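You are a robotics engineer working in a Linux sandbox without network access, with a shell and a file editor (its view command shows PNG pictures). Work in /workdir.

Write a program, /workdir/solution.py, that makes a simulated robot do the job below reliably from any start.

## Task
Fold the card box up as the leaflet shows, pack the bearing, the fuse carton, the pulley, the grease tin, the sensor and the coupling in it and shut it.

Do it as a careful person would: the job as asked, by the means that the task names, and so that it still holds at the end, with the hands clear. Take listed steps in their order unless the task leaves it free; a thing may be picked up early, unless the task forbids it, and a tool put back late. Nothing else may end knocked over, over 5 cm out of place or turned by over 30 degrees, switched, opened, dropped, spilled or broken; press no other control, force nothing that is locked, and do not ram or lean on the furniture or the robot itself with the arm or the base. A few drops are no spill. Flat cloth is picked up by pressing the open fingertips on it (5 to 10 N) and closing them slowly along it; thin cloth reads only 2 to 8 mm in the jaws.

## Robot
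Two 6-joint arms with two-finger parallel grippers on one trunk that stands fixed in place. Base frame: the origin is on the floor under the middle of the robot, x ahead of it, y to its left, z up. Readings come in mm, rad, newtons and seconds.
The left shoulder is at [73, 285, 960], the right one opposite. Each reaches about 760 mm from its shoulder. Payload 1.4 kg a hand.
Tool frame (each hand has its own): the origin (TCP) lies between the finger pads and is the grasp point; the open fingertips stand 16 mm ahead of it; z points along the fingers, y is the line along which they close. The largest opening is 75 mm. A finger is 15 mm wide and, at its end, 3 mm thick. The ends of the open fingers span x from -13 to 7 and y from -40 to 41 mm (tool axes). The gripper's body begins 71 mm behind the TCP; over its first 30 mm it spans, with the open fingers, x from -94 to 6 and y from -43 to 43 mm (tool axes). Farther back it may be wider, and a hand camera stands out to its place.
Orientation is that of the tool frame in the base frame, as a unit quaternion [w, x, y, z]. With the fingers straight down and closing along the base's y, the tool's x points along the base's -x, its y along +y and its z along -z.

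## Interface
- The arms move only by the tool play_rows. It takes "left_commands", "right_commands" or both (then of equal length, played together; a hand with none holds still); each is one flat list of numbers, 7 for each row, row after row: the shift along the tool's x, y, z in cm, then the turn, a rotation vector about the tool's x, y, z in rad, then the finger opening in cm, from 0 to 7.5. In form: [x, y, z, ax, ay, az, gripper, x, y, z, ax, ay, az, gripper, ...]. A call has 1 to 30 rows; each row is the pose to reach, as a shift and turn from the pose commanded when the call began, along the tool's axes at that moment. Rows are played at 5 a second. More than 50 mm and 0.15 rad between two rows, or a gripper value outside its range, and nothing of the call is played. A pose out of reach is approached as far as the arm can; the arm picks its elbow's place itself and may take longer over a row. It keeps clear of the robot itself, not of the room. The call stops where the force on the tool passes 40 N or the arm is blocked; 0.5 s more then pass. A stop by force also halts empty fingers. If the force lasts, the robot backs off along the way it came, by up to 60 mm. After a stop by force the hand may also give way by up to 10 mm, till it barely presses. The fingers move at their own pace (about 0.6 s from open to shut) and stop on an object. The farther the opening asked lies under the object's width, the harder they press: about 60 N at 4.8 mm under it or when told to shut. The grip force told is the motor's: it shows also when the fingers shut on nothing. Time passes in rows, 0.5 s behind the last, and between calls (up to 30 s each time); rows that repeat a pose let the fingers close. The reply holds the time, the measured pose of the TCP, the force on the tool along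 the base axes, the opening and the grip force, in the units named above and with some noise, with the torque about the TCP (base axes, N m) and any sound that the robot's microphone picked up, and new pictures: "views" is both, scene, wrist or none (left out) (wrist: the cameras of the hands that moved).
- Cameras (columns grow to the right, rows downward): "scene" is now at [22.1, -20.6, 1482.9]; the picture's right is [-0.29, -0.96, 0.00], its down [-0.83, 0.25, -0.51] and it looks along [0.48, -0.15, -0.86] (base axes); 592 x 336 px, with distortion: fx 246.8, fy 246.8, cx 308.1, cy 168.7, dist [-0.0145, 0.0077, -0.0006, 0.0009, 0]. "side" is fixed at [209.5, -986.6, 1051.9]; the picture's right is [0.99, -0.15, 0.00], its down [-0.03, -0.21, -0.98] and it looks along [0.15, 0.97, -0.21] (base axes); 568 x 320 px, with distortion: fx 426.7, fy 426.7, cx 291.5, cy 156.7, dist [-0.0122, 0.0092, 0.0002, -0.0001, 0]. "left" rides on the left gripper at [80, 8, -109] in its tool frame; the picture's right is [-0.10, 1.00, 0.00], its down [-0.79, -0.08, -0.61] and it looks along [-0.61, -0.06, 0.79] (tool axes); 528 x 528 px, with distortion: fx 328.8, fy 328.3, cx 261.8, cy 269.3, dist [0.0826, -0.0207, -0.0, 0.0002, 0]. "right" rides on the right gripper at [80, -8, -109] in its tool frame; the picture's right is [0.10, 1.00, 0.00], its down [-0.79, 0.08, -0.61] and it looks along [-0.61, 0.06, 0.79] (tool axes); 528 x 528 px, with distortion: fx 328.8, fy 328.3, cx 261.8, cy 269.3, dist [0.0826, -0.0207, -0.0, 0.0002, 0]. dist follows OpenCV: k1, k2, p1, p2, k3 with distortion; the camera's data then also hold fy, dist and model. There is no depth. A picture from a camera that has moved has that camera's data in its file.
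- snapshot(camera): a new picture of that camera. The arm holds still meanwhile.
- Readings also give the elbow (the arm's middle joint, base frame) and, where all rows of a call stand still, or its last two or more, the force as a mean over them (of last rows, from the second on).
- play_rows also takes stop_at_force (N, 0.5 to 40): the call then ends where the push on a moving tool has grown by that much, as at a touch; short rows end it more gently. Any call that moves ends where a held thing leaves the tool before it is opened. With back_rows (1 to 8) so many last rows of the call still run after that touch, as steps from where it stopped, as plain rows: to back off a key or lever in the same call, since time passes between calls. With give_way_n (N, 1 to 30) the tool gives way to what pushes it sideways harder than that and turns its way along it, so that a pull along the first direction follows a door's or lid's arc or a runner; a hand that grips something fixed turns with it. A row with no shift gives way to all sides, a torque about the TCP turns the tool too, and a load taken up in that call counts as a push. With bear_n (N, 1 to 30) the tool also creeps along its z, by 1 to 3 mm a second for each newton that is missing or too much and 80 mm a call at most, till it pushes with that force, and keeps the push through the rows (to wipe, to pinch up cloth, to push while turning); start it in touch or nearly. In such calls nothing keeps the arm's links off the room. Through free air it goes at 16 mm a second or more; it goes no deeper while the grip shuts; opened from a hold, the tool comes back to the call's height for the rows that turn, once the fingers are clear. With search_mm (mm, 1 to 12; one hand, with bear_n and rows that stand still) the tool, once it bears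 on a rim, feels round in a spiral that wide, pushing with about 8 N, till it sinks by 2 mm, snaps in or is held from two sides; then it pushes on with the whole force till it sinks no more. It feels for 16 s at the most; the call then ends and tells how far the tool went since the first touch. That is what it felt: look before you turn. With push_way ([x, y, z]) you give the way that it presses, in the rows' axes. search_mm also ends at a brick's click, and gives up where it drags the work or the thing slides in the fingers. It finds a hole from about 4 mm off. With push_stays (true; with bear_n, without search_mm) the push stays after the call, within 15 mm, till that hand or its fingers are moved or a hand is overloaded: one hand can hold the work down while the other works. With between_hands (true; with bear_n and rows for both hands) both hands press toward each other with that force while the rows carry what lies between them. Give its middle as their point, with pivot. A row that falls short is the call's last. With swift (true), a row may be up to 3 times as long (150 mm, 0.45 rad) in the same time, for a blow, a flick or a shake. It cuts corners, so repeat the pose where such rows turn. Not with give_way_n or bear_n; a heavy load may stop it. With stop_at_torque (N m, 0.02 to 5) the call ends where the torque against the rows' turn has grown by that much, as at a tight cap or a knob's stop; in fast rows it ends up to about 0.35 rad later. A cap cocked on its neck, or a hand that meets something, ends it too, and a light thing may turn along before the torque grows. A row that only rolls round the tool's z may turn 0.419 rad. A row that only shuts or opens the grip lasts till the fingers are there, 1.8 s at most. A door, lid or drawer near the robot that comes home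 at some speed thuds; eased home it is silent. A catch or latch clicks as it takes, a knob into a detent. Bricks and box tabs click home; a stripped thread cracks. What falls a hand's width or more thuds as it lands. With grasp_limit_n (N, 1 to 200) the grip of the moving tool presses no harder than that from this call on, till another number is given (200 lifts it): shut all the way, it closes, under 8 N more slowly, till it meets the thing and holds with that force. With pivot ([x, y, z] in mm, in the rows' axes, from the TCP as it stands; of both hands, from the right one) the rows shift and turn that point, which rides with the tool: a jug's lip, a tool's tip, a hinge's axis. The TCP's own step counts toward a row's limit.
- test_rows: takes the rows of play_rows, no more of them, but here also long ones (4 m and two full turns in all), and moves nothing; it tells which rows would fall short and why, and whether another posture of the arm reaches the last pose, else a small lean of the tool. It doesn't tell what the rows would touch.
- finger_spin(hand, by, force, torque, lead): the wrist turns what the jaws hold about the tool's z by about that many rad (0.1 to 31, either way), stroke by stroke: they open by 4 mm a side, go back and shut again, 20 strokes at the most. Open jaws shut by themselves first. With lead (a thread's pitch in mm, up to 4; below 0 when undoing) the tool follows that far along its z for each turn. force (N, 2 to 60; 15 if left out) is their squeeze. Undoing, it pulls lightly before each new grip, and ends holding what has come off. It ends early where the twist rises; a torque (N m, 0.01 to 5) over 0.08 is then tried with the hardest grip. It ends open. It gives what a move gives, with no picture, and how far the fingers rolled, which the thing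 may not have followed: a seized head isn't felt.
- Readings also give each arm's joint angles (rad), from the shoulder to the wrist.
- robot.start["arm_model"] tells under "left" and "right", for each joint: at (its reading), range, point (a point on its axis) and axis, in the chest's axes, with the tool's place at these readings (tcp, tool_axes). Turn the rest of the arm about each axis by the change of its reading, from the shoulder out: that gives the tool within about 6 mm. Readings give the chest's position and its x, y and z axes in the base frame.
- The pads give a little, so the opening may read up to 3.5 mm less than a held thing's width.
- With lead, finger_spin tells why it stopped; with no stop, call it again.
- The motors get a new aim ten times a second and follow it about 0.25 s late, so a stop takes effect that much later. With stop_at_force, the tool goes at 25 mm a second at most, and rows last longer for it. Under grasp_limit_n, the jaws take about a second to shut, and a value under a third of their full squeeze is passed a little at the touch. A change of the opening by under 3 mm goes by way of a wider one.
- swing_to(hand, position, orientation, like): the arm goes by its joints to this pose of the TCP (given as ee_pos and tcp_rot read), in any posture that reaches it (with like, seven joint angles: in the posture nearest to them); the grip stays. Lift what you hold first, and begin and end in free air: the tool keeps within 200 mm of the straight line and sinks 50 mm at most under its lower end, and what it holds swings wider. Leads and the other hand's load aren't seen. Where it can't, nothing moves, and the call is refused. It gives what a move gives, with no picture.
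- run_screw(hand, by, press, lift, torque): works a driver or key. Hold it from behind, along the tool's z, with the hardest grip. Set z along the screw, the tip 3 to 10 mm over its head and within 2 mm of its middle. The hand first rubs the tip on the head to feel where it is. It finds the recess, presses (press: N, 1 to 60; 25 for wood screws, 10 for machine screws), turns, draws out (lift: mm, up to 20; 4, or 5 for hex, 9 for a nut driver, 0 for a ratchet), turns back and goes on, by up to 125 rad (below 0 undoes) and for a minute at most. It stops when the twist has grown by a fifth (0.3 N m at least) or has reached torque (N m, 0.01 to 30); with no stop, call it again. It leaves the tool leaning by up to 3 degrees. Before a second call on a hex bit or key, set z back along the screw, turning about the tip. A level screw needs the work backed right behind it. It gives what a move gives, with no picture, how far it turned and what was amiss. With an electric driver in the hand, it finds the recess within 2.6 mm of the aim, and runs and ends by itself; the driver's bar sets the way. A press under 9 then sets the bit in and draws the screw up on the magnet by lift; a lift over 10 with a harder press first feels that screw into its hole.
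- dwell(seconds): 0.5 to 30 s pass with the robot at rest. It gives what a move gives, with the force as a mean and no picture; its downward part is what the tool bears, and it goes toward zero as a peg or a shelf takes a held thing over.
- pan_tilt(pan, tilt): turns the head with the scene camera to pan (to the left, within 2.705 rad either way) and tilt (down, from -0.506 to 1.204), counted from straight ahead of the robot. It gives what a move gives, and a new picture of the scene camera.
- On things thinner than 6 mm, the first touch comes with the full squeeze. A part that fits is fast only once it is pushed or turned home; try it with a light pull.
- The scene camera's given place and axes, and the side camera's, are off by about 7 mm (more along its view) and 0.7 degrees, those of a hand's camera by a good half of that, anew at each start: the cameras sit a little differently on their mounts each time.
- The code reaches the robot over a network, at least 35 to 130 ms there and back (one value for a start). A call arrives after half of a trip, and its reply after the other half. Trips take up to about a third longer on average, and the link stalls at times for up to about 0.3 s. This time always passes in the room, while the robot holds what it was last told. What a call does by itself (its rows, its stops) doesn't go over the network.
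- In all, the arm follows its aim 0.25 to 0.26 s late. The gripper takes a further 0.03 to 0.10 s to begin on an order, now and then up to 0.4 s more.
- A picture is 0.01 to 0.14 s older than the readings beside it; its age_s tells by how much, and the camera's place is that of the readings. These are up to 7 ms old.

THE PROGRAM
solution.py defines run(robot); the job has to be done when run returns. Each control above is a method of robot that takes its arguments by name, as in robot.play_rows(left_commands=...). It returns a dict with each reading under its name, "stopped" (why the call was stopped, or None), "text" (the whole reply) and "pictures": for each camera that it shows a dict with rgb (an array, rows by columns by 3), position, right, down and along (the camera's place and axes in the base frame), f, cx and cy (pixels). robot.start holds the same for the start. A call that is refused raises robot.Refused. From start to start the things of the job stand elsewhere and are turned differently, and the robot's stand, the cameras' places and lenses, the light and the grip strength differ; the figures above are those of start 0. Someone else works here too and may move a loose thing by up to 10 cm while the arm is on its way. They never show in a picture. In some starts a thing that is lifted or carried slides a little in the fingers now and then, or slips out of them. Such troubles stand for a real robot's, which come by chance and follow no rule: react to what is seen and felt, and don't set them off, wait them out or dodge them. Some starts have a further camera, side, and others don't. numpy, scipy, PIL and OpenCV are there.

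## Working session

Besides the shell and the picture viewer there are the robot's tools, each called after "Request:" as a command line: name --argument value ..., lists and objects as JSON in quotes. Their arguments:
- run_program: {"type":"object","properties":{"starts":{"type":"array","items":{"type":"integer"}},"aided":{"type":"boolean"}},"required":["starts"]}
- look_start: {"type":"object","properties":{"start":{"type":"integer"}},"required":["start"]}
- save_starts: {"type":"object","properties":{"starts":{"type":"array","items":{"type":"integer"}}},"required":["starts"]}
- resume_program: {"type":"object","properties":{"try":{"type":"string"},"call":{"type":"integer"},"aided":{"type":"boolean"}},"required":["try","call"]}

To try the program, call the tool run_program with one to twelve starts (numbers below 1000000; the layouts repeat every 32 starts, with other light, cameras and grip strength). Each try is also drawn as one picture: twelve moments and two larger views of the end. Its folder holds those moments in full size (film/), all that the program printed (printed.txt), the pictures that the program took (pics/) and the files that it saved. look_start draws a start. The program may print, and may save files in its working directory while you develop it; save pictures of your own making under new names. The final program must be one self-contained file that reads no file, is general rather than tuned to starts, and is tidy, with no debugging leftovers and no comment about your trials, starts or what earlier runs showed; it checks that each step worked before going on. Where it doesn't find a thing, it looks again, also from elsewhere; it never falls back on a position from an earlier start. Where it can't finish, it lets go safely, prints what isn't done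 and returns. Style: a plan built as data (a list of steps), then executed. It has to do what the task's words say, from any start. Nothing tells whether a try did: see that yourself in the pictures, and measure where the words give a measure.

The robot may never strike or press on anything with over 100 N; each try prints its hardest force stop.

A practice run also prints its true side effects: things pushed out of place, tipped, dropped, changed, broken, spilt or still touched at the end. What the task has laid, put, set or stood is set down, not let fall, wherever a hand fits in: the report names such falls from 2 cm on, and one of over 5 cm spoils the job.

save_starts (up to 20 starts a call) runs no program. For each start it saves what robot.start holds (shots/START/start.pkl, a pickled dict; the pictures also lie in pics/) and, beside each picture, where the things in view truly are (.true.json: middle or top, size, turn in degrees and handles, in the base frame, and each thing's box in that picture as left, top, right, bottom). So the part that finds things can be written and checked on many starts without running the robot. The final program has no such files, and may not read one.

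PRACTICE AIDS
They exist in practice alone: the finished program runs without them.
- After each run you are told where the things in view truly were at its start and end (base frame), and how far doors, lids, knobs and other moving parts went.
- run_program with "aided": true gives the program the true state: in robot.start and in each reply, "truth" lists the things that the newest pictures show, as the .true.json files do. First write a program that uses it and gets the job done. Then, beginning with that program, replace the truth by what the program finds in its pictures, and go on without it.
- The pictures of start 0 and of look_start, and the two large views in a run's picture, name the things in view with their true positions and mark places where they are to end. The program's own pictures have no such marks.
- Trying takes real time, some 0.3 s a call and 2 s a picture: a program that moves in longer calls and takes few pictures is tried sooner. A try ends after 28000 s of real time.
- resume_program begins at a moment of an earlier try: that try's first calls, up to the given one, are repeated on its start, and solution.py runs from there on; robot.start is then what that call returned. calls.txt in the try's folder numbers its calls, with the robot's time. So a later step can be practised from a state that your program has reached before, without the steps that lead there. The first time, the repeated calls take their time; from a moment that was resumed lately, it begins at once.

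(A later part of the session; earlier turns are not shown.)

```bash
cd /workdir && cat src/a_math.py src/b_box.py src/c_shape.py
```

```text
from collections import namedtuple
from functools import partial
from itertools import product

import numpy as np
import cv2
from scipy.ndimage import gaussian_filter, gaussian_filter1d, map_coordinates
from scipy.spatial.distance import cdist
from scipy.spatial.transform import Rotation

HANDS = ('left', 'right')
OTHER = {'left': 'right', 'right': 'left'}
EX, EY, EZ = np.eye(3)
TIP = np.array([1.0, 0.0, 16.0])    # middle of the shut fingertips, tool frame (mm)
DOWN = np.diag([-1.0, 1.0, -1.0])   # fingers down, camera toward the robot


class Trouble(Exception):
    """A step did not work and could not be put right."""


def vec(*v):
    return np.array(v, float)


def unit(v):
    return np.asarray(v, float) / np.linalg.norm(v)


def turn(w):
    """Rotation matrix of a rotation vector."""
    return cv2.Rodrigues(np.asarray(w, float))[0]


def rotvec(R):
    return Rotation.from_matrix(R).as_rotvec()


def rx(deg):
    return turn(EX * np.radians(deg))


def ry(deg):
    return turn(EY * np.radians(deg))


def rz(deg):
    return turn(EZ * np.radians(deg))


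def from_quat(q):
    return Rotation.from_quat([q[1], q[2], q[3], q[0]]).as_matrix()


def to_quat(R):
    x, y, z, w = Rotation.from_matrix(R).as_quat()
    return [float(w), float(x), float(y), float(z)]


def wrap(a):
    return (a + np.pi) % (2 * np.pi) - np.pi


def aim(z, x):
    """Tool axes with the fingers along z and the camera side toward x."""
    z = unit(z)
    x = unit(x - z * np.dot(x, z))
    return np.array([x, np.cross(z, x), z]).T


class Kinematics:
    """Closed-form kinematics of one arm, with the link lengths taken from its arm model."""
    JOINTS = [0, 1, 3, 4, 5, 6]

    def __init__(self, start, hand):
        model = start['arm_model'][hand]
        self.side = 1.0 if hand == 'left' else -1.0
        self.limits = np.array(model['range'], float)[self.JOINTS]
        points = np.array(model['point'], float)[self.JOINTS] + start['chest position']
        axes = np.array(model['axis'], float)[self.JOINTS]
        tcp = np.array(model['tcp'], float) + start['chest position']
        q = np.array(model['at'], float)[self.JOINTS]
        _, R1, R2, R3, R4, _, R = self._frames(q)
        wrist = points[4] + axes[4] * np.dot(points[5] - points[4], axes[4])
        self.foot = vec(points[0, 0], points[0, 1], points[1, 2])
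        self.links = [Q.T @ d * vec(1, 0, 1) for Q, d in (
            (R1, points[1] - self.foot), (R2, points[2] - points[1]), (R3, points[3] - points[2]),
            (R4, wrist - points[3]), (R, tcp - wrist))]

    def _frames(self, q):
        R1 = turn(-self.side * q[0] * EZ)
        R2 = R1 @ turn(q[1] * EY)
        R3 = R1 @ turn((q[1] + q[2] - np.pi / 2) * EY)
        R4 = R1 @ turn((q[1] + q[2] + q[3] - np.pi) * EY)
        R5 = R4 @ turn(self.side * (q[4] - np.pi / 2) * EX)
        return np.eye(3), R1, R2, R3, R4, R5, R5 @ turn(self.side * q[5] * EZ) @ DOWN

    def chain(self, q):
        """TCP, tool axes, and a point and the direction of each joint axis."""
        _, R1, R2, R3, R4, R5, R = self._frames(q)
        steps = [Q @ link for Q, link in zip((R1, R2, R3, R4, R), self.links)]
        shoulder, elbow, knuckle, wrist, tcp = self.foot + np.cumsum(steps, 0)
        points = np.array([self.foot, shoulder, elbow, knuckle, wrist, wrist])
        axes = np.array([-self.side * EZ, R1[:, 1], R1[:, 1], R1[:, 1], self.side * R4[:, 0], self.side * R5[:, 2]])
        return tcp, R, points, axes

    def forward(self, q):
        return self.chain(q)[:2]

    def jacobian(self, q, point):
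        _, _, points, axes = self.chain(q)
        return np.vstack([np.cross(axes, point - points).T, axes.T])

    def inverse(self, p, R):
        """Joint angles for a TCP pose, and how far inside their ranges they are (below 0: out of reach)."""
        offset, upper, fore, neck, tool = self.links
        wrist = p - R @ tool - self.foot
        heading = np.arctan2(wrist[1], wrist[0])
        M = turn(-heading * EZ) @ R @ DOWN
        pitch = np.arctan2(M[0, 2], M[2, 2])
        lean = -np.arcsin(np.clip(M[1, 2], -1, 1))
        roll = np.arctan2(M[1, 0], M[1, 1])
        d = vec(np.hypot(wrist[0], wrist[1]), 0, wrist[2]) - offset - turn(pitch * EY) @ neck
        a, b, c = np.linalg.norm(upper), np.linalg.norm(fore), np.linalg.norm(d)
        slack = (a + b - c - 4) / 100
        c = np.clip(c, abs(a - b) + 1, a + b - 1e-3)
        q2 = np.arctan2(d[0], d[2]) - np.arccos((a * a + c * c - b * b) / (2 * a * c)) - np.arctan2(upper[0], upper[2])
        rest = d * c / np.linalg.norm(d) - turn(q2 * EY) @ upper
        q3 = wrap(np.arctan2(rest[0], rest[2]) - np.arctan2(fore[0], fore[2]) - q2) + np.pi / 2
        q = vec(-self.side * heading, q2, q3, wrap(pitch + np.pi - q2 - q3),
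                self.side * lean + np.pi / 2, self.side * roll)
        return q, min(slack, (q - self.limits[:, 0]).min(), (self.limits[:, 1] - q).min())


# ---------------------------------------------------------------------------------------------
# The card box. Box frame: origin on the table under the middle of the base, x to the box's
# right, y toward its lid, z up. Outlines are those of the flat blank (mm, anticlockwise).
# ---------------------------------------------------------------------------------------------
CARD = 3.0
TABLE = 740.0


def mirrored(outline):
    return [(-x, y) for x, y in outline[::-1]]


def symmetric(half):
    return half + mirrored(half)


SIDE = [(91.5, -73), (140.7, -73), (140.7, 73), (91.5, 73)]
FRONT_EAR = [(95, -73), (95, -133), (129, -133), (138.5, -112), (138.5, -73)]
BACK_EAR = [(95.5, 73), (138.5, 73), (138.5, 112), (130, 131), (95.5, 131)]
WING = [(88, 132), (95, 133.5), (105, 139), (118, 158), (128, 178), (128, 247), (88, 264.4)]
# name: (parent, point on the crease, axis that the fold turns about, outline)
PANELS = {
    'base': (None, None, None, symmetric([(91.5, -76.5), (91.5, 76.5)])),
    'side_r': ('base', (91.5, 0), -EY, SIDE),
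    'side_l': ('base', (-91.5, 0), EY, mirrored(SIDE)),
    'ear_fr': ('side_r', (0, -73), -EX, FRONT_EAR),
    'ear_fl': ('side_l', (0, -73), -EX, mirrored(FRONT_EAR)),
    'ear_br': ('side_r', (0, 73), EX, BACK_EAR),
    'ear_bl': ('side_l', (0, 73), EX, mirrored(BACK_EAR)),
    'front': ('base', (0, -76.5), -EX, symmetric([(93, -125.7), (93, -76.5)])),
    'top': ('front', (0, -125.7), -EX, symmetric([(89.5, -132.5), (89.5, -125.7)])),
    'inner': ('top', (0, -132.5), -EX, symmetric([(86.5, -177.7), (89.3, -132.5)])),
    'back': ('base', (0, 76.5), EX, symmetric([(92, 76.5), (92, 125.7)])),
    'lid': ('back', (0, 125.7), EX, symmetric([(88, 125.7), (88, 270)])),
    'wing_r': ('lid', (88, 0), -EY, WING),
    'wing_l': ('lid', (-88, 0), EY, mirrored(WING)),
    'tuck': ('lid', (0, 270), EX, symmetric([(82.5, 270), (71, 312)])),
}
NAMES = list(PANELS)
FOLDS = NAMES[1:]
TABS = [(35, -181), (65, -181)]
SLOT = [(33, -67.3), (69, -67.3), (69, -72.3), (33, -72.3)]


def panel_poses(angles):
    """(R, t) of every panel in the box frame, for fold angles in degrees (0 where not given)."""
    poses = {'base': (np.eye(3), np.zeros(3))}
    for name in FOLDS:
        parent, point, axis, _ = PANELS[name]
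        R, t = poses[parent]
        Q, c = turn(axis * np.radians(angles.get(name, 0.0))), vec(*point, CARD / 2)
        poses[name] = (R @ Q, t + R @ (c - Q @ c))
    return poses


def on_panel(name, angles, x, y, z=CARD / 2):
    """Where the point (x, y, z) of the flat blank lies once it is folded."""
    R, t = panel_poses(angles)[name]
    return R @ vec(x, y, z) + t


def carried_by(fold):
    """The panels that move when this crease is folded."""
    names = [fold]
    for name in FOLDS:
        if PANELS[name][0] in names:
            names.append(name)
    return names


BOUNDS = np.array([[[*np.min(o, 0), 0], [*np.max(o, 0), CARD]] for *_, o in PANELS.values()])


def card_gaps(balls, angles):
    """Distance of every sphere (box frame) from every panel: one row for each panel."""
    R, t = map(np.array, zip(*panel_poses(angles).values()))
    local = (balls[None, :, :3] - t[:, None]) @ R
    d = np.maximum(BOUNDS[:, :1] - local, local - BOUNDS[:, 1:])
    return np.linalg.norm(np.maximum(d, 0), axis=2) + np.minimum(d.max(2), 0) - balls[:, 3]


class Crease:
    """One crease in the box frame, as the folds before it have placed it."""

    def __init__(self, fold, angles):
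        parent, point, axis, outline = PANELS[fold]
        R, t = panel_poses(angles)[parent]
        self.origin, self.axis, self.up = R @ vec(*point, CARD / 2) + t, R @ axis, R[:, 2]
        self.out = np.cross(self.up, self.axis)
        self.along = R @ np.abs(axis)

    def way(self, angle):
        """The direction in which the panel stands from its crease at that angle."""
        return self.out * np.cos(np.radians(angle)) + self.up * np.sin(np.radians(angle))

    def at(self, angle, radius, place):
        return self.origin + radius * self.way(angle) + place * self.along

    def angle(self, p):
        return np.degrees(np.arctan2((p - self.origin) @ self.up, (p - self.origin) @ self.out))


# ---------------------------------------------------------------------------------------------
# The robot's shape, as spheres (x, y, z, radius)
# ---------------------------------------------------------------------------------------------
def _finger():
    """One finger, a flat fin; y counts outward from its pad."""
    balls = []
    for height, reach, thick in ((1.5, 3, 3), (7, 10, 4), (14, 17, 5), (22, 26, 6.5), (31, 36, 8.5),
                                 (42, 48, 12), (54, 70, 16), (67, 86, 22)):
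        for x in np.linspace(6.5 - thick / 2, -reach, 2 + int(reach / max(thick, 9))):
            balls.append((x, thick / 2, TIP[2] - height, thick / 2))
    return np.array(balls)


FINGER = _finger()
PALM = np.array([(x, y, -73, 15) for x in (-82, -57, -32, -7) for y in (-31, -10, 10, 31)]
                + [(-44, 0, z, 31) for z in (-100, -125, -150, -175)] + [(-84, 0, -95, 18)]
                + [(x, 0, -109, 9) for x in (0, 20, 40, 60)] + [(84, 0, -113, 22)], float)
PLATE = (vec(-100, -460, 838), vec(172, 460, 895))   # the slab that the arms stand on


def body(kin, q, width):
    """Spheres of a whole arm: the fingers first, then the rest of the hand, the wrist and the links."""
    p, R, points, axes = kin.chain(q)
    finger = FINGER + [0, width / 2, 0, 0]
    hand = np.vstack([finger, finger * [1, -1, 1, 1], PALM])
    _, shoulder, elbow, knuckle, wrist, _ = points
    out = kin.side * axes[4]
    arm = [(*wrist, 38), (*(wrist + 42 * out), 37), (*(wrist + 78 * out), 37), (*knuckle, 46), (*elbow, 62)]
    arm += [(*(knuckle + (elbow - knuckle) * t), 44) for t in (.15, .3, .45, .6, .8)]
    arm += [(*(elbow + (shoulder - elbow) * t), 46) for t in (.25, .5, .75, 1)]
    return np.vstack([np.c_[hand[:, :3] @ R.T + p, hand[:, 3]], arm])


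def gap(a, b):
    """Least distance between two sets of spheres."""
    return (cdist(a[:, :3], b[:, :3]) - a[:, 3:] - b[:, 3]).min()


def box_gap(balls, low, high):
    """Least distance between spheres and a block."""
    d = np.maximum(low - balls[:, :3], balls[:, :3] - high)
    return (np.linalg.norm(np.maximum(d, 0), axis=1) + np.minimum(d.max(1), 0) - balls[:, 3]).min()
```

```bash
cd /workdir && cat src/d_move.py src/e_cell.py
```

```text
# ---------------------------------------------------------------------------------------------
# Moving the arms
# ---------------------------------------------------------------------------------------------
FRICTION = vec(.004, .013, .008, .009, .009, .009)   # how far each joint trails its command (rad)
STIFFNESS = vec(80, 80, 80, 10, 10, 10) * 1000       # N mm / rad
Way = namedtuple('Way', 'p R grip force folds pace', defaults=(np.zeros(3), {}, 25.))
Way.__doc__ = """A waypoint in the box frame: fingertips, tool axes, opening, force to exert, folds by then, mm a row."""


class Arm:
    """What one arm was told and where it got to. Poses are those of the fingertips, as they truly lie."""

    def __init__(self, hand, world, reading):
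        self.hand, self.world, self.kin = hand, world, world.kin[hand]
        self.read(reading)
        self.told = self.q.copy()       # the commanded joint angles
        self.goal = self.q.copy()       # the joint angles that the command is meant to bring about
        self.lead = np.zeros(6)         # the part of the command that overcomes friction
        self.push = np.zeros(6)         # the part that overcomes a load
        self.grip = self.width

    def read(self, reading):
        get = lambda name: reading[f'{self.hand}_{name}']
        q = np.array(get('joint angles'), float)[self.kin.JOINTS]
        J = self.kin.jacobian(q, self.kin.forward(q)[0])[:3]
        self.q = q + J.T @ np.linalg.solve(J @ J.T + 1e4 * np.eye(3), get('ee_pos') - self.kin.forward(q)[0])
        self.width, self.force = float(get('grip_width')), np.array(get('wrist_force'), float)

    @property
    def slack(self):
        return np.tanh((self.told - self.q) / .004)

    def true(self, q, slack=0.0):
        p, R = self.kin.forward(q + self.world.x[OFFSET[self.hand]] - PLAY * slack)
        return p + R @ TIP, R

    @property
    def pose(self):
        return self.true(self.q, self.slack)

    @property
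    def aimed(self):
        return self.true(self.goal, self.lead / FRICTION)

    def joints(self, p, R):
        """Motor angles that put the fingertips at a pose, and their margin to the joints' ends."""
        q, margin = self.kin.inverse(p - R @ TIP, R)
        motor = q - self.world.x[OFFSET[self.hand]]
        return motor, min(margin + .05, (motor - self.kin.limits[:, 0]).min(), (self.kin.limits[:, 1] - motor).min())

    def bend(self, q, force):
        """How far the joints give when the fingertips exert a force."""
        p, R = self.kin.forward(q)
        return self.kin.jacobian(q, p + R @ TIP)[:3].T @ force / STIFFNESS

    def body(self, q=None, grip=None):
        return body(self.kin, (self.goal if q is None else q) + self.world.x[OFFSET[self.hand]], self.grip if grip is None else grip)

    def command(self, goal, push):
        """The joint command for the next goal, each joint led by its friction."""
        self.lead = np.clip(self.lead + 12 * (goal + PLAY * self.lead / FRICTION - self.goal), -FRICTION, FRICTION)
        self.goal, self.push = goal + PLAY * self.lead / FRICTION, push
        return np.clip(self.goal + self.lead + push, self.kin.limits[:, 0] + .01, self.kin.limits[:, 1] - .01)

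    def rows_needed(self, a, b, shift, angle):
        (p0, R0), (p1, R1) = self.kin.forward(a), self.kin.forward(b)
        return int(max(1, np.ceil(np.linalg.norm(p1 - p0) / shift), np.ceil(np.linalg.norm(rotvec(R0.T @ R1)) / angle)))

    def rows(self, commands):
        """Rows for play_rows from joint commands, each with the opening as its seventh number."""
        p0, R0 = self.kin.forward(self.told)
        out = []
        for command in commands:
            p, R = self.kin.forward(command[:6])
            out += [*(R0.T @ (p - p0) / 10), *rotvec(R0.T @ R), np.clip(command[6] / 10, 0, 7.5)]
        self.told = commands[-1][:6]
        return [float(v) for v in out]

    def relax(self):
        """Take the measured pose for the commanded one."""
        self.told, self.goal, self.lead, self.push = self.q.copy(), self.q.copy(), np.zeros(6), np.zeros(6)


Sweep = namedtuple('Sweep', 'balls commanded strain')


class Cell:
    """The robot at its table: calls, motions, and what is clear of what."""

    def __init__(self, robot):
        self.robot, self.reply = robot, robot.start
        self.world = World({hand: Kinematics(robot.start, hand) for hand in HANDS})
        self.arms = {hand: Arm(hand, self.world, robot.start) for hand in HANDS}
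        self.obstacles = np.array([[0, 0, -1e4, 1.]])   # spheres over the tray and the leaflet
        self.heard = ''

    def call(self, name, **arguments):
        self.reply = getattr(self.robot, name)(**arguments)
        if 'time_s' in self.reply:
            for arm in self.arms.values():
                arm.read(self.reply)
        self.heard += ' '.join(line for line in self.reply['text'].splitlines() if 'sound' in line)
        return self.reply

    def to_base(self, p, R):
        Rb, tb = self.world.box()
        return Rb @ p + tb, Rb @ R

    def to_box(self, p, R):
        Rb, tb = self.world.box()
        return Rb.T @ (p - tb), Rb.T @ R

    def at(self, hand):
        return self.to_box(*self.arms[hand].pose)

    def here(self, hand):
        """The waypoint that a hand was last sent to."""
        return Way(*self.to_box(*self.arms[hand].aimed), self.arms[hand].grip)

    def play(self, tracks, swift=False, **options):
        """Play, for each hand, a list of (joint goal, joint push, opening); all lists equally long."""
        last = {hand: np.r_[self.arms[hand].told, self.arms[hand].grip] for hand in tracks}
        rows = {hand: [] for hand in tracks}
        limits = (125, .39) if swift else (42, .13)
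        for row in zip(*tracks.values()):
            new = {hand: np.r_[self.arms[hand].command(goal, push), grip] for hand, (goal, push, grip) in zip(tracks, row)}
            n = max(self.arms[hand].rows_needed(last[hand][:6], new[hand][:6], *limits) for hand in tracks)
            for hand in tracks:
                rows[hand] += list(np.linspace(last[hand], new[hand], n + 1)[1:])
                self.arms[hand].grip = new[hand][6]
            last = new
        if swift:
            options['swift'] = True
        for i in range(0, len(rows[hand]), 30):
            reply = self.call('play_rows', **options,
                              **{f'{hand}_commands': self.arms[hand].rows(rows[hand][i:i + 30]) for hand in tracks})
            if reply['stopped'] or 'out of reach' in reply['text']:
                for hand in tracks:
                    self.arms[hand].relax()
                raise Trouble(reply['stopped'] or 'a pose was out of reach')

    def move(self, ways, **options):
        """Lead the fingertips in straight lines through waypoints, given for each hand."""
        tracks = {hand: [] for hand in ways}
        last = {hand: (*self.arms[hand].aimed, self.arms[hand].push, self.arms[hand].grip) for hand in ways}
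        for row in zip(*ways.values()):
            new, n = {}, 1
            for hand, way in zip(ways, row):
                arm, (p0, R0, push0, grip0) = self.arms[hand], last[hand]
                p, R = self.to_base(way.p, way.R)
                push = arm.bend(arm.joints(p, R)[0], self.world.box()[0] @ way.force)
                new[hand] = p, R, push, way.grip
                n = max(n, np.linalg.norm(p - p0) / way.pace, np.linalg.norm(rotvec(R0.T @ R)) / .11,
                        np.abs(push - push0).max() / .07, abs(way.grip - grip0) / 25)
            for t, hand in product(np.linspace(0, 1, int(np.ceil(n)) + 1)[1:], ways):
                (p0, R0, push0, grip0), (p, R, push, grip) = last[hand], new[hand]
                q, margin = self.arms[hand].joints(p0 + t * (p - p0), R0 @ turn(t * rotvec(R0.T @ R)))
                if margin < 0:
                    raise Trouble(f'the {hand} hand cannot reach')
                tracks[hand].append((q, push0 + t * (push - push0), grip0 + t * (grip - grip0)))
            last = new
        self.play(tracks, **options)

    def room(self, balls):
        """Clearance of an arm's spheres from the table, the robot's slab, the tray and the leaflet."""
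        upper = balls[2 * len(FINGER):-4]
        return min((upper[:, 2] - upper[:, 3]).min() - TABLE, box_gap(balls[:-4], *PLATE), gap(balls, self.obstacles))

    def card_room(self, balls, folds={}, touching=()):
        """Clearance of an arm's spheres from the card; the fingers may touch the panels named."""
        Rb, tb = self.world.box()
        gaps = card_gaps(np.c_[(balls[:, :3] - tb) @ Rb, balls[:, 3]], {**self.world.angles(), **folds})
        gaps[[NAMES.index(name) for name in touching], :2 * len(FINGER)] = np.inf
        return gaps.min()

    def sweep(self, hand, ways, touching=(), card_margin=3.):
        """What an arm fills on its way through waypoints, truly and as commanded; None if it won't go."""
        arm, Rb, solved, balls, commanded, strain = self.arms[hand], self.world.box()[0], [], [], [], 0
        for way in ways:
            q, margin = arm.joints(*self.to_base(way.p, way.R))
            if margin < .06:
                return None
            solved.append(q)
            strain = max(strain, .06 / margin)
        for way, q in zip(ways, solved):
            balls.append(arm.body(q, way.grip))
            if self.room(balls[-1]) < 8 or self.card_room(balls[-1], way.folds, touching) < card_margin:
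                return None
            bend = arm.bend(q, Rb @ way.force)
            if np.abs(bend).max() > .26 or arm.kin.inverse(*arm.kin.forward(q + bend))[1] < .02:
                return None
            strain = max(strain, np.abs(bend).max() / .2)
            commanded.append(body(arm.kin, q + bend, way.grip))
        return Sweep(np.vstack(balls), np.vstack(commanded), strain)

    def route(self, hand, target, grip):
        """Joint angles that lead an arm through free air to the target ones."""
        arm, other = self.arms[hand], self.arms[OTHER[hand]].body()

        def clearance(q):
            balls = arm.body(q, max(grip, arm.grip))
            return min(self.room(balls), self.card_room(balls), gap(balls, other) - 5, (balls[:-4, 2] - balls[:-4, 3]).min() - TABLE)

        def lifted(q, height, back):
            p, R = arm.true(q)
            p = vec(*p[:2], max(p[2], TABLE + height)) + back * unit((arm.kin.foot - p) * [1, 1, 0] + 300 * arm.kin.side * EY)
            for tilt in range(0, 60, 10):
                q, margin = arm.joints(p, turn(np.radians(tilt) * unit(np.cross(p - arm.kin.foot, EZ))) @ R)
                if margin > .05:
                    break
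            return np.clip(q, arm.kin.limits[:, 0] + .05, arm.kin.limits[:, 1] - .05)

        ends = min(clearance(arm.goal), 14) - 2, min(clearance(target), 14) - 2
        detours = [[]] + [[lifted(q, height, back) for q in (arm.goal, target)][part]
                          for back in (0, 80) for height in (90, 160, 260) for part in (slice(1, 2), slice(0, 1), slice(0, 2))]
        detours += [[lifted(arm.goal, height, 0), self.parked(hand), lifted(target, height, 0)] for height in (120, 260)]
        for detour in detours:
            stops, track = [arm.goal, *detour, target], []
            for a, b in zip(stops, stops[1:]):
                track += list(np.linspace(a, b, max(arm.rows_needed(a, b, 18, .1), int(np.abs(b - a).max() / .1)) + 1)[1:])
            n = len(track)
            if all(clearance(q) > min(12, ends[0] + 2 * i, ends[1] + 2 * (n - 1 - i)) for i, q in enumerate(track)):
                return track
        raise Trouble(f'no free way for the {hand} hand')

    def travel(self, hand, target, grip):
        """Go through free air, quickly but with a soft start and stop."""
        arm = self.arms[hand]
        track = np.array([arm.goal, *self.route(hand, target, grip)])
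        t = np.linspace(0, 1, int(np.ceil(len(track) / 2.4)) + 2)[1:]
        places = (t - .12 * np.sin(2 * np.pi * t)) * (len(track) - 1)
        goals = np.array([np.interp(places, np.arange(len(track)), joint) for joint in track.T]).T
        self.play({hand: [(q, np.zeros(6), grip) for q in goals]}, swift=True)

    def reach(self, hand, way):
        self.travel(hand, self.arms[hand].joints(*self.to_base(way.p, way.R))[0], way.grip)

    def parked(self, hand):
        side = self.arms[hand].kin.side
        return self.arms[hand].joints(vec(250, 440 * side, 990), rz(35 * side) @ DOWN)[0]

    def park(self, *hands):
        for hand in hands:
            if np.abs(self.arms[hand].goal - self.parked(hand)).max() > .05:
                self.travel(hand, self.parked(hand), self.arms[hand].grip)
```

```bash
cd /workdir && cat src/g_fold.py dev/x_dev.py dev/fake.py dev/mk.sh
```

```text
# ---------------------------------------------------------------------------------------------
# Folding. Every fold is one hand's stroke while the other hand holds the base down.
# ---------------------------------------------------------------------------------------------
Stroke = namedtuple('Stroke', 'cost hand ways touching detail', defaults=(None,))
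SPRING = 23.0       # degrees that a crease springs back
MOMENT = 1.5        # N mm that it takes to fold a crease, for each mm of its length
CREASE_LENGTH = {'side': 146, 'ear': 43, 'front': 186, 'top': 179, 'inner': 179, 'back': 184, 'lid': 176, 'wing': 132, 'tuck': 165}
NO_FORCE = np.zeros(3)


def moment(fold):
    return MOMENT * CREASE_LENGTH[fold.split('_')[0]]


def leaning(toward, lean, camera):
    """Tool axes with the wrist leaning that many degrees toward a level direction."""
    return aim(-(unit(toward) * np.sin(np.radians(lean)) + EZ * np.cos(np.radians(lean))), camera)


def finger_balls(p, R, grip):
    finger = FINGER + [0, grip / 2, 0, 0]
    both = np.vstack([finger, finger * [1, -1, 1, 1]])
    return np.c_[(both[:, :3] - TIP) @ R.T + p, both[:, 3]]


def extent(R, direction):
    """How far the shut fingertips reach from their middle in a direction."""
    ends = finger_balls(np.zeros(3), R, 0)[np.tile(FINGER[:, 2] > 12, 2)]
    return (ends[:, :3] @ direction + ends[:, 3]).max()


def overlap(balls, panel, angles):
    """How far spheres that lie over a panel reach past its outer face."""
    R, t = panel_poses(angles)[panel]
    local, (low, high) = (balls[:, :3] - t) @ R, BOUNDS[NAMES.index(panel)]
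    over = ((local[:, :2] > low[:2] - balls[:, 3:] / 2) & (local[:, :2] < high[:2] + balls[:, 3:] / 2)).all(1)
    return (local[over, 2] + balls[over, 3]).max(initial=-50)


class Folder:
    def __init__(self, cell):
        self.cell, self.world = cell, cell.world
        self.holder, self.holding = None, None

    def hold_options(self, hand, weight):
        cell = self.cell
        Rb, tb = self.world.box()
        outward = Rb.T @ unit((tb - cell.arms[hand].kin.foot) * [1, 1, 0])
        heading = np.degrees(np.arctan2(outward[1], outward[0]))
        options = []
        for x, y, tilt, lean, roll in product((-56, -28, 0, 28, 56), (-44, -22, 0, 22, 44), (0, 12, 24, 34, -10),
                                              (0, -14, 14), (0, -45, 45, -90, 90)):
            R = rz(heading) @ ry(-tilt) @ rx(lean) @ rz(roll) @ DOWN
            cost = np.hypot(x, y) / 150 + abs(tilt - 6) / 30 + abs(lean) / 30 + abs(roll) / 250
            options.append((cost, len(options), Way(vec(x, y, CARD + extent(R, -EZ)), R, 0., -weight * EZ)))
        return [way for *_, way in sorted(options)]

    def steady(self, hold, ways):
        """Whether the base stays flat on the table under the held and the working force."""
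        for way in ways:
            down = -hold.force[2] - way.force[2]
            centre = (-hold.force[2] * hold.p[:2] - way.force[2] * way.p[:2] + way.force[:2] * way.p[2]) / down
            if (np.abs(centre) > (82, 68)).any():
                return False
        return True

    def choose(self, strokes, weight, what):
        """The best stroke that can be made, with a hold for the other hand (none for a weight of 0)."""
        cell, workable, swept = self.cell, [], {}
        for stroke in sorted(strokes, key=lambda s: s.cost):
            stroke = stroke._replace(ways=stroke.ways()) if callable(stroke.ways) else stroke
            sweep = cell.sweep(stroke.hand, stroke.ways, stroke.touching)
            if sweep:
                workable.append((stroke.cost + sweep.strain + .4 * (stroke.hand == self.holder), len(workable), stroke, sweep))
            if len(workable) >= 16:
                break
        if workable and not weight:
            return min(workable)[2], None
        holds = {hand: self.hold_options(hand, weight) for hand in HANDS}
        if self.holder:
            holds[self.holder].insert(0, self.holding._replace(force=-weight * EZ))
        for margin, (*_, stroke, sweep) in product((22, 10), sorted(workable)):
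            hand = OTHER[stroke.hand]
            hardest = max(stroke.ways, key=lambda way: np.linalg.norm(way.force[:2]))
            for hold in holds[hand]:
                if not self.steady(hold, stroke.ways):
                    continue
                if id(hold) not in swept:
                    swept[id(hold)] = cell.sweep(hand, [hold, self.braced(hold, hardest)], ['base'])
                held = swept[id(hold)]
                if held and gap(held.balls, sweep.balls) > margin and gap(held.commanded, sweep.commanded) > 8 \
                        and all(cell.card_room(held.balls, way.folds, ['base']) > 9 for way in stroke.ways):
                    return stroke, hold
        raise Trouble(f'no way to {what} from here')

    @staticmethod
    def braced(hold, way):
        """The hold, leaning against the working hand's push."""
        return hold._replace(force=hold.force - .4 * way.force * [1, 1, 0])

    def hold(self, hand, way):
        """Press the base down with one hand's shut fingers."""
        cell = self.cell
        if hand == self.holder and way.p is self.holding.p:
            if way.force[2] != self.holding.force[2]:
                cell.move({hand: [way]})
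        else:
            self.let_go()
            above = way._replace(p=way.p + 25 * EZ, force=NO_FORCE)
            if gap(cell.arms[OTHER[hand]].body(), cell.sweep(hand, [way], ['base'], -99).balls) < 50:
                cell.park(OTHER[hand])
            cell.reach(hand, above)
            cell.move({hand: [above._replace(p=way.p + 5 * EZ, pace=10), above._replace(p=way.p, pace=3), way._replace(force=-2 * EZ), way]})
        self.holder, self.holding = hand, way

    def let_go(self):
        if self.holder:
            hand, way, self.holder = self.holder, self.holding._replace(force=NO_FORCE), None
            self.cell.move({hand: [way, way._replace(p=way.p + 4 * EZ, force=EZ), way._replace(p=way.p + 30 * EZ, pace=13)]})

    def begin(self, strokes, weight, what):
        """Choose among the strokes, take the hold, and bring the working hand to the first waypoint."""
        stroke, hold = self.choose(strokes, weight, what)
        if hold:
            self.hold(OTHER[stroke.hand], hold)
        else:
            self.let_go()
            self.cell.park(OTHER[stroke.hand])
        self.cell.reach(stroke.hand, stroke.ways[0])
        return stroke

    def work(self, hand, ways):
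        plan = {hand: ways}
        if self.holder:
            plan[self.holder] = [self.braced(self.holding, way) for way in ways]
        self.cell.move(plan)

    def pry(self, fold, radius, places, end, squeeze, touching):
        """Lift a panel that lies flat: a finger's pad presses on its free edge and takes it up by friction."""
        crease, opening, strokes = Crease(fold, self.world.angles()), 50., []
        for hand, place, flip, tilt in product(HANDS, places, (1, -1), (0, -10, 10, -20, 20, -30, 30)):
            R = leaning(crease.out, 6.5, flip * crease.along) @ ry(tilt)
            shift = R[:, 1] * -np.sign(R[:, 1] @ crease.out) * opening / 2 + EZ * (5 * abs(np.sin(np.radians(tilt))) - CARD / 2)

            def way(angle, beyond, height, push, lift, pace=8.):
                return Way(crease.at(angle, radius + beyond, place) + shift + height * EZ, R, opening,
                           lift * EZ - push * crease.out, {fold: angle}, pace)

            ways = [way(0, 12, 30, 0, 0), way(0, 10, 6, 0, 0, 12), way(0, 8, 0, 0, -5), way(0, 0, 0, 2, -5), way(0, 0, 0, squeeze, -5),
                    way(0, 0, 0, squeeze, -2), way(0, 0, .5, squeeze, 0)]
            ways += [way(a * end, 0, 0, squeeze * min(1, 1.35 - .6 * a), min(.5 + 3 * a, 1.5), 5)
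                     for a in (.06, .12, .2, .3, .42, .55, .7, .85, 1)]
            ways += [way(end, 0, 0, 1, 0), way(end * .7, 22, 0, 0, 0, 12)._replace(folds={fold: end - SPRING})]
            strokes.append(Stroke(abs(tilt) / 30 + abs(place - places[0]) / 100, hand, ways, touching))
        _, hand, ways, *_ = self.begin(strokes, 20, f'lift the {fold}')
        self.work(hand, ways[1:5])
        self.work(hand, ways[5:-2])
        slipped = (ways[-3].p - self.cell.at(hand)[0]) @ crease.out > 18
        self.note('pried', hand, ways[-3])
        if slipped:
            self.work(hand, [self.cell.here(hand)._replace(p=self.cell.at(hand)[0] + 25 * EZ)])
        else:
            self.work(hand, ways[-2:])
        return not slipped

    def reached(self, hand, fold):
        """The angle to which the fingers, as they stand, have pushed a panel."""
        balls, angles = finger_balls(*self.cell.at(hand), self.cell.arms[hand].grip), self.world.angles()
        angle = (Crease(fold, angles).angle(self.cell.at(hand)[0]) + 90) % 360 - 90
        for _ in range(8):
            angle += overlap(balls, fold, {**angles, fold: angle})
        return angle

    def push(self, fold, end, radius, places, touching, exact=True):
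        """Push a panel round its crease from behind with the shut fingertips."""
        angles = self.world.angles()
        crease, start = Crease(fold, angles), angles[fold]
        level = abs(crease.axis[2]) < .5
        behind = unit((crease.out if level else -crease.way(.5 * (start + end) + 90)) * [1, 1, 0])
        first = max(start - 14, 6) if level else start - 14
        leans = product((35, 25, 45), (0, -30, 30, -55, 55)) if level else [(0, 0), *product((14, 28), range(-135, 181, 45))]
        arc = np.linspace(first, end - 7, 2 + int((end - first) / 14))

        def way(R, place, angle, share):
            ahead = crease.way(angle + 90)
            p = crease.at(angle, radius, place) - ahead * (CARD / 2 + extent(R, ahead))
            if not level or angle > 70:
                p -= ahead * max(0, overlap(finger_balls(p, R, 0), fold, {**angles, fold: angle}))
            p[2] = max(p[2], 4 + extent(R, -EZ))
            return Way(p, R, 0., ahead * share * moment(fold) / radius, {fold: max(angle, start)}, 9.)

        def ways(R, place):
            out = [way(R, place, a, np.clip((a - start + 8) / SPRING, 0, .9)) for a in arc]
            entry = out[0]._replace(p=out[0].p + (crease.out * 28 if level else -crease.way(first + 90) * 6), force=NO_FORCE, pace=15)
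            back = way(R, place, end - SPRING - 16, 0)._replace(folds={fold: end - SPRING})
            return [entry._replace(p=entry.p + 40 * EZ), entry, *out, way(R, place, end, 1), back,
                    back._replace(p=back.p + 40 * EZ + 10 * behind, pace=20)]

        strokes = []
        for hand, place, (lean, swing), roll in product(HANDS, places, leans, range(0, 360, 45)):
            R = leaning(rz(swing) @ behind, lean, rz(roll) @ behind)
            cost = abs(place - places[0]) / 100 + .3 * (roll % 180 != 90) \
                + (abs(lean - 35) / 40 + abs(swing) / 80 if level else np.linalg.norm(R[:, 2] - leaning(behind, 14, behind)[:, 2]))
            strokes.append(Stroke(cost, hand, partial(ways, R, place), touching, partial(way, R, place)))
        stroke = self.begin(strokes, 20 if level else 12, f'fold the {fold}')
        way, hand, aimed = stroke.detail, stroke.hand, end - 7
        self.work(hand, stroke.ways[1:-3])
        for _ in range(4 if exact else 1):
            short = end - self.reached(hand, fold)
            self.note(f'short {short:.1f}', hand, way(aimed, .9))
            if short < 1.5:
                break
            aimed += min(short, 12)
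            self.work(hand, [way(aimed, .9)])
        self.note(f'reached {self.reached(hand, fold):.1f}', hand, way(aimed, .9))
        self.work(hand, stroke.ways[-2:])

    def note(self, *what):
        pass


import pickle, os, sys, time
from PIL import Image
np.set_printoptions(precision=1, suppress=True, linewidth=200)
TRUTH = {'side_r': 'right side', 'side_l': 'left side', 'ear_fr': 'right front ear', 'ear_fl': 'left front ear', 'ear_br': 'right back ear', 'ear_bl': 'left back ear', 'front': 'front wall', 'top': 'wall top', 'inner': 'inner wall', 'back': 'back wall', 'lid': 'lid', 'wing_r': 'right lid wing', 'wing_l': 'left lid wing', 'tuck': 'tuck flap'}
SHORT = {'card box ' + v: k for k, v in TRUTH.items()}


class Dev(Cell):
    calls = 0; truth = []; bias = None

    def call(self, name, **kw):
        r = super().call(name, **kw); self.calls += 1
        extra = [l for l in r['text'].split('\n') if not l.startswith(('time_s', 'left_', 'right_', 'chest', 'head pan', 'taken', 'stops so')) and 'joints allow' not in l]
        if extra: print('   !!', self.calls, extra)
        self.truth = r.get('truth', [])
        if 'time_s' in r: self.time = r['time_s']
        return r

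    def true_box(self):
        b = [t for t in self.truth if t['name'] == 'card box']
        return b and vec(*b[0]['centre'][:2], np.radians(b[0]['yaw'])).tolist()

    def oracle(self):
        for t in self.truth:
            if t['name'] in SHORT: self.world.x[ANGLE.start + FOLDS.index(SHORT[t['name']])] = np.radians(t['now'])
        b = self.true_box()
        if b:
            if self.bias is None: self.bias = self.world.x[[30, 31, 35]] - b
            self.world.x[[30, 31, 35]] = self.bias + b

    def told(self):
        out = {SHORT.get(t['name'], t['name']): round(t['now']) for t in self.truth if 'now' in t and abs(t['now']) > 1.5}
        b = [t for t in self.truth if t['name'] == 'card box']
        return str(out).replace("'", '') + (f" box {[int(v) for v in b[0]['centre']]} {b[0]['yaw']:.0f} {b[0]['tilt']}" if b else '')

    def mark(self, name='', folder=None):
        print('MARK', self.calls, name, 't', self.time, self.told())
        keep = dict(calls=self.calls, x=self.world.x.copy(), P=self.world.P.copy(), kin={h: self.world.kin[h].__dict__ for h in HANDS}, bias=self.bias, obstacles=self.obstacles,
                    arms={h: {k: v for k, v in a.__dict__.items() if k not in ('world', 'kin')} for h, a in self.arms.items()},
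                    hold=folder and (folder.holder, folder.holding and tuple(folder.holding)))
        pickle.dump(keep, open(f'state_{self.calls}.pkl', 'wb'))

    @classmethod
    def resume(cls, robot, path):
        d = pickle.load(open(path, 'rb')); c = cls.__new__(cls); c.robot = robot; c.reply = robot.start; c.heard = ''
        kin = {}
        for h in HANDS: kin[h] = Kinematics.__new__(Kinematics); kin[h].__dict__.update(d['kin'][h])
        c.world = World(kin); c.world.x, c.world.P = d['x'], d['P']; c.calls = d['calls']; c.arms = {}; c.bias = d.get('bias')
        c.obstacles = d.get('obstacles', np.array([[0, 0, -1e4, 1.]])); c.truth = robot.start.get('truth', []); c.time = 0
        for h in HANDS:
            a = c.arms[h] = Arm.__new__(Arm); a.__dict__.update(d['arms'][h]); a.world = c.world; a.kin = kin[h]
        f = DevFolder(c)
        if d.get('hold') and d['hold'][0]: f.holder, f.holding = d['hold'][0], Way(*d['hold'][1])
        return c, f

    def look(self, camera):
        r = self.call('snapshot', camera=camera); d = r['pictures'][camera]
        a = self.arms.get(camera)
        pic = Picture(camera, d, a.q.copy() if a else None, a.slack if a else None)
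        Image.fromarray(d['rgb']).save(f'p{self.calls:03d}_{camera}.png')
        pickle.dump(dict(camera=camera, data=d, joints=pic.joints, slack=pic.slack, truth=r.get('truth'), x=self.world.x.copy(), P=self.world.P.copy(), q={h: a.q.copy() for h, a in self.arms.items()}, width={h: a.width for h, a in self.arms.items()}, kin={h: self.world.kin[h].__dict__ for h in HANDS}), open(f'p{self.calls:03d}_{camera}.pkl', 'wb'))
        return pic


def felt(c, hand):
    a = c.arms[hand]; p, R = a.kin.forward(a.q); J = a.kin.jacobian(a.q, p + R @ TIP)[:3]
    return c.world.box()[0].T @ np.linalg.lstsq(J.T / STIFFNESS[:, None] / FRICTION[:, None], (a.told - a.q - a.lead) / FRICTION, rcond=None)[0]


class DevFolder(Folder):
    def note(self, what, hand, way):
        c = self.cell; print(f' {c.calls} {what} {hand} at', c.at(hand)[0], 'err', c.at(hand)[0] - way.p, 'felt', felt(c, hand), c.told())

    def choose(self, strokes, weight, what):
        t = time.time()
        try: s, h = super().choose(strokes, weight, what)
        except Trouble: self.why(strokes); raise
        print(f'> {what}: {s.hand} cost {s.cost:.2f} p', s.ways[2].p, 'z', s.ways[2].R[:, 2] * 100, 'x', s.ways[2].R[:, 0] * 100, *(('hold', h.p, h.R[:, 2] * 100, h.R[:, 0] * 100) if h else ()), f'{time.time() - t:.1f}s')
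        return s, h

    def why(self, strokes):
        from collections import Counter
        c = self.cell; n = Counter()
        for s in strokes:
            arm = c.arms[s.hand]; r = 'ok'; s = s._replace(ways=s.ways()) if callable(s.ways) else s
            for i, way in enumerate(s.ways):
                q, m = arm.joints(*c.to_base(way.p, way.R))
                if m < .06: r = 'ik'; break
            if r == 'ok':
              for i, way in enumerate(s.ways):
                q, m = arm.joints(*c.to_base(way.p, way.R)); b = arm.body(q, way.grip); Rb, tb = c.world.box()
                if c.room(b) < 8: r = f'room{i}'; break
                if c.card_room(b, way.folds, s.touching) < 3:
                    g = card_gaps(np.c_[(b[:, :3] - tb) @ Rb, b[:, 3]], {**c.world.angles(), **way.folds}); g[[NAMES.index(x) for x in s.touching], :2 * len(FINGER)] = np.inf
                    r = f'card{i}:' + NAMES[g.min(1).argmin()] + (':finger' if g.min(0).argmin() < 2 * len(FINGER) else ':body'); break
                bend = arm.bend(q, Rb @ way.force)
                if np.abs(bend).max() > .26: r = f'bend{i}'; break
                if arm.kin.inverse(*arm.kin.forward(q + bend))[1] < .02: r = f'bentik{i}'; break
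            n[s.hand[0] + ' ' + r] += 1
        print(dict(n))
"""Dry run of solution.py on a robot that follows its commands."""
import sys, os, re, pickle, runpy, numpy as np, time
os.makedirs('/tmp/dry', exist_ok=True); os.chdir('/tmp/dry')
G = runpy.run_path('/workdir/solution.py'); globals().update({k: v for k, v in G.items() if not k.startswith('__')})
st = pickle.load(open(f'/workdir/shots/{sys.argv[1]}/start.pkl', 'rb'))
class Fake:
    start = st; t = 0
    def reply(self):
        c = Fake.cell; r = dict(time_s=round(self.t, 1), text='time_s', stopped=None, pictures=st['pictures'], truth=[])
        for h, a in c.arms.items():
            q = np.zeros(7); q[a.kin.JOINTS] = a.goal
            r.update({h + '_joint angles': q, h + '_ee_pos': a.kin.forward(a.goal)[0], h + '_grip_width': a.grip, h + '_wrist_force': np.zeros(3), h + '_grasp_force': 0})
        return r
    def play_rows(self, **kw):
        rows = [np.reshape(v, (-1, 7)) for k, v in kw.items() if k.endswith('commands')]; self.t += .2 * len(rows[0]) + .65; return self.reply()
    def __getattr__(self, n): return lambda **kw: self.reply()
D = G['Dev']; call = D.call
def spy(self, n, **kw): Fake.cell = self; return call(self, n, **kw)
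D.call = spy
F = G['Folder']
if hasattr(F, 'push'):
    pry, push = F.pry, F.push
    def setang(self, fold, a): self.world.x[ANGLE.start + FOLDS.index(fold)] = np.radians(a)
    def pry2(self, fold, r, pl, end, *a, **k): o = pry(self, fold, r, pl, end, *a, **k); setang(self, fold, end - 23); return o
    def push2(self, fold, end, *a, **k): push(self, fold, end, *a, **k); setang(self, fold, end - 23)
    F.pry, F.push = pry2, push2
t = time.time(); G['run'](Fake()); print('cpu', time.time() - t)
#!/bin/bash
cd /workdir; cat > /tmp/run_now.py; cat src/a_math.py src/b_box.py src/c_shape.py dev/c_see0.py src/d_move.py src/e_cell.py src/g_fold.py dev/x_dev.py /tmp/run_now.py > solution.py; python3 -m py_compile solution.py
```

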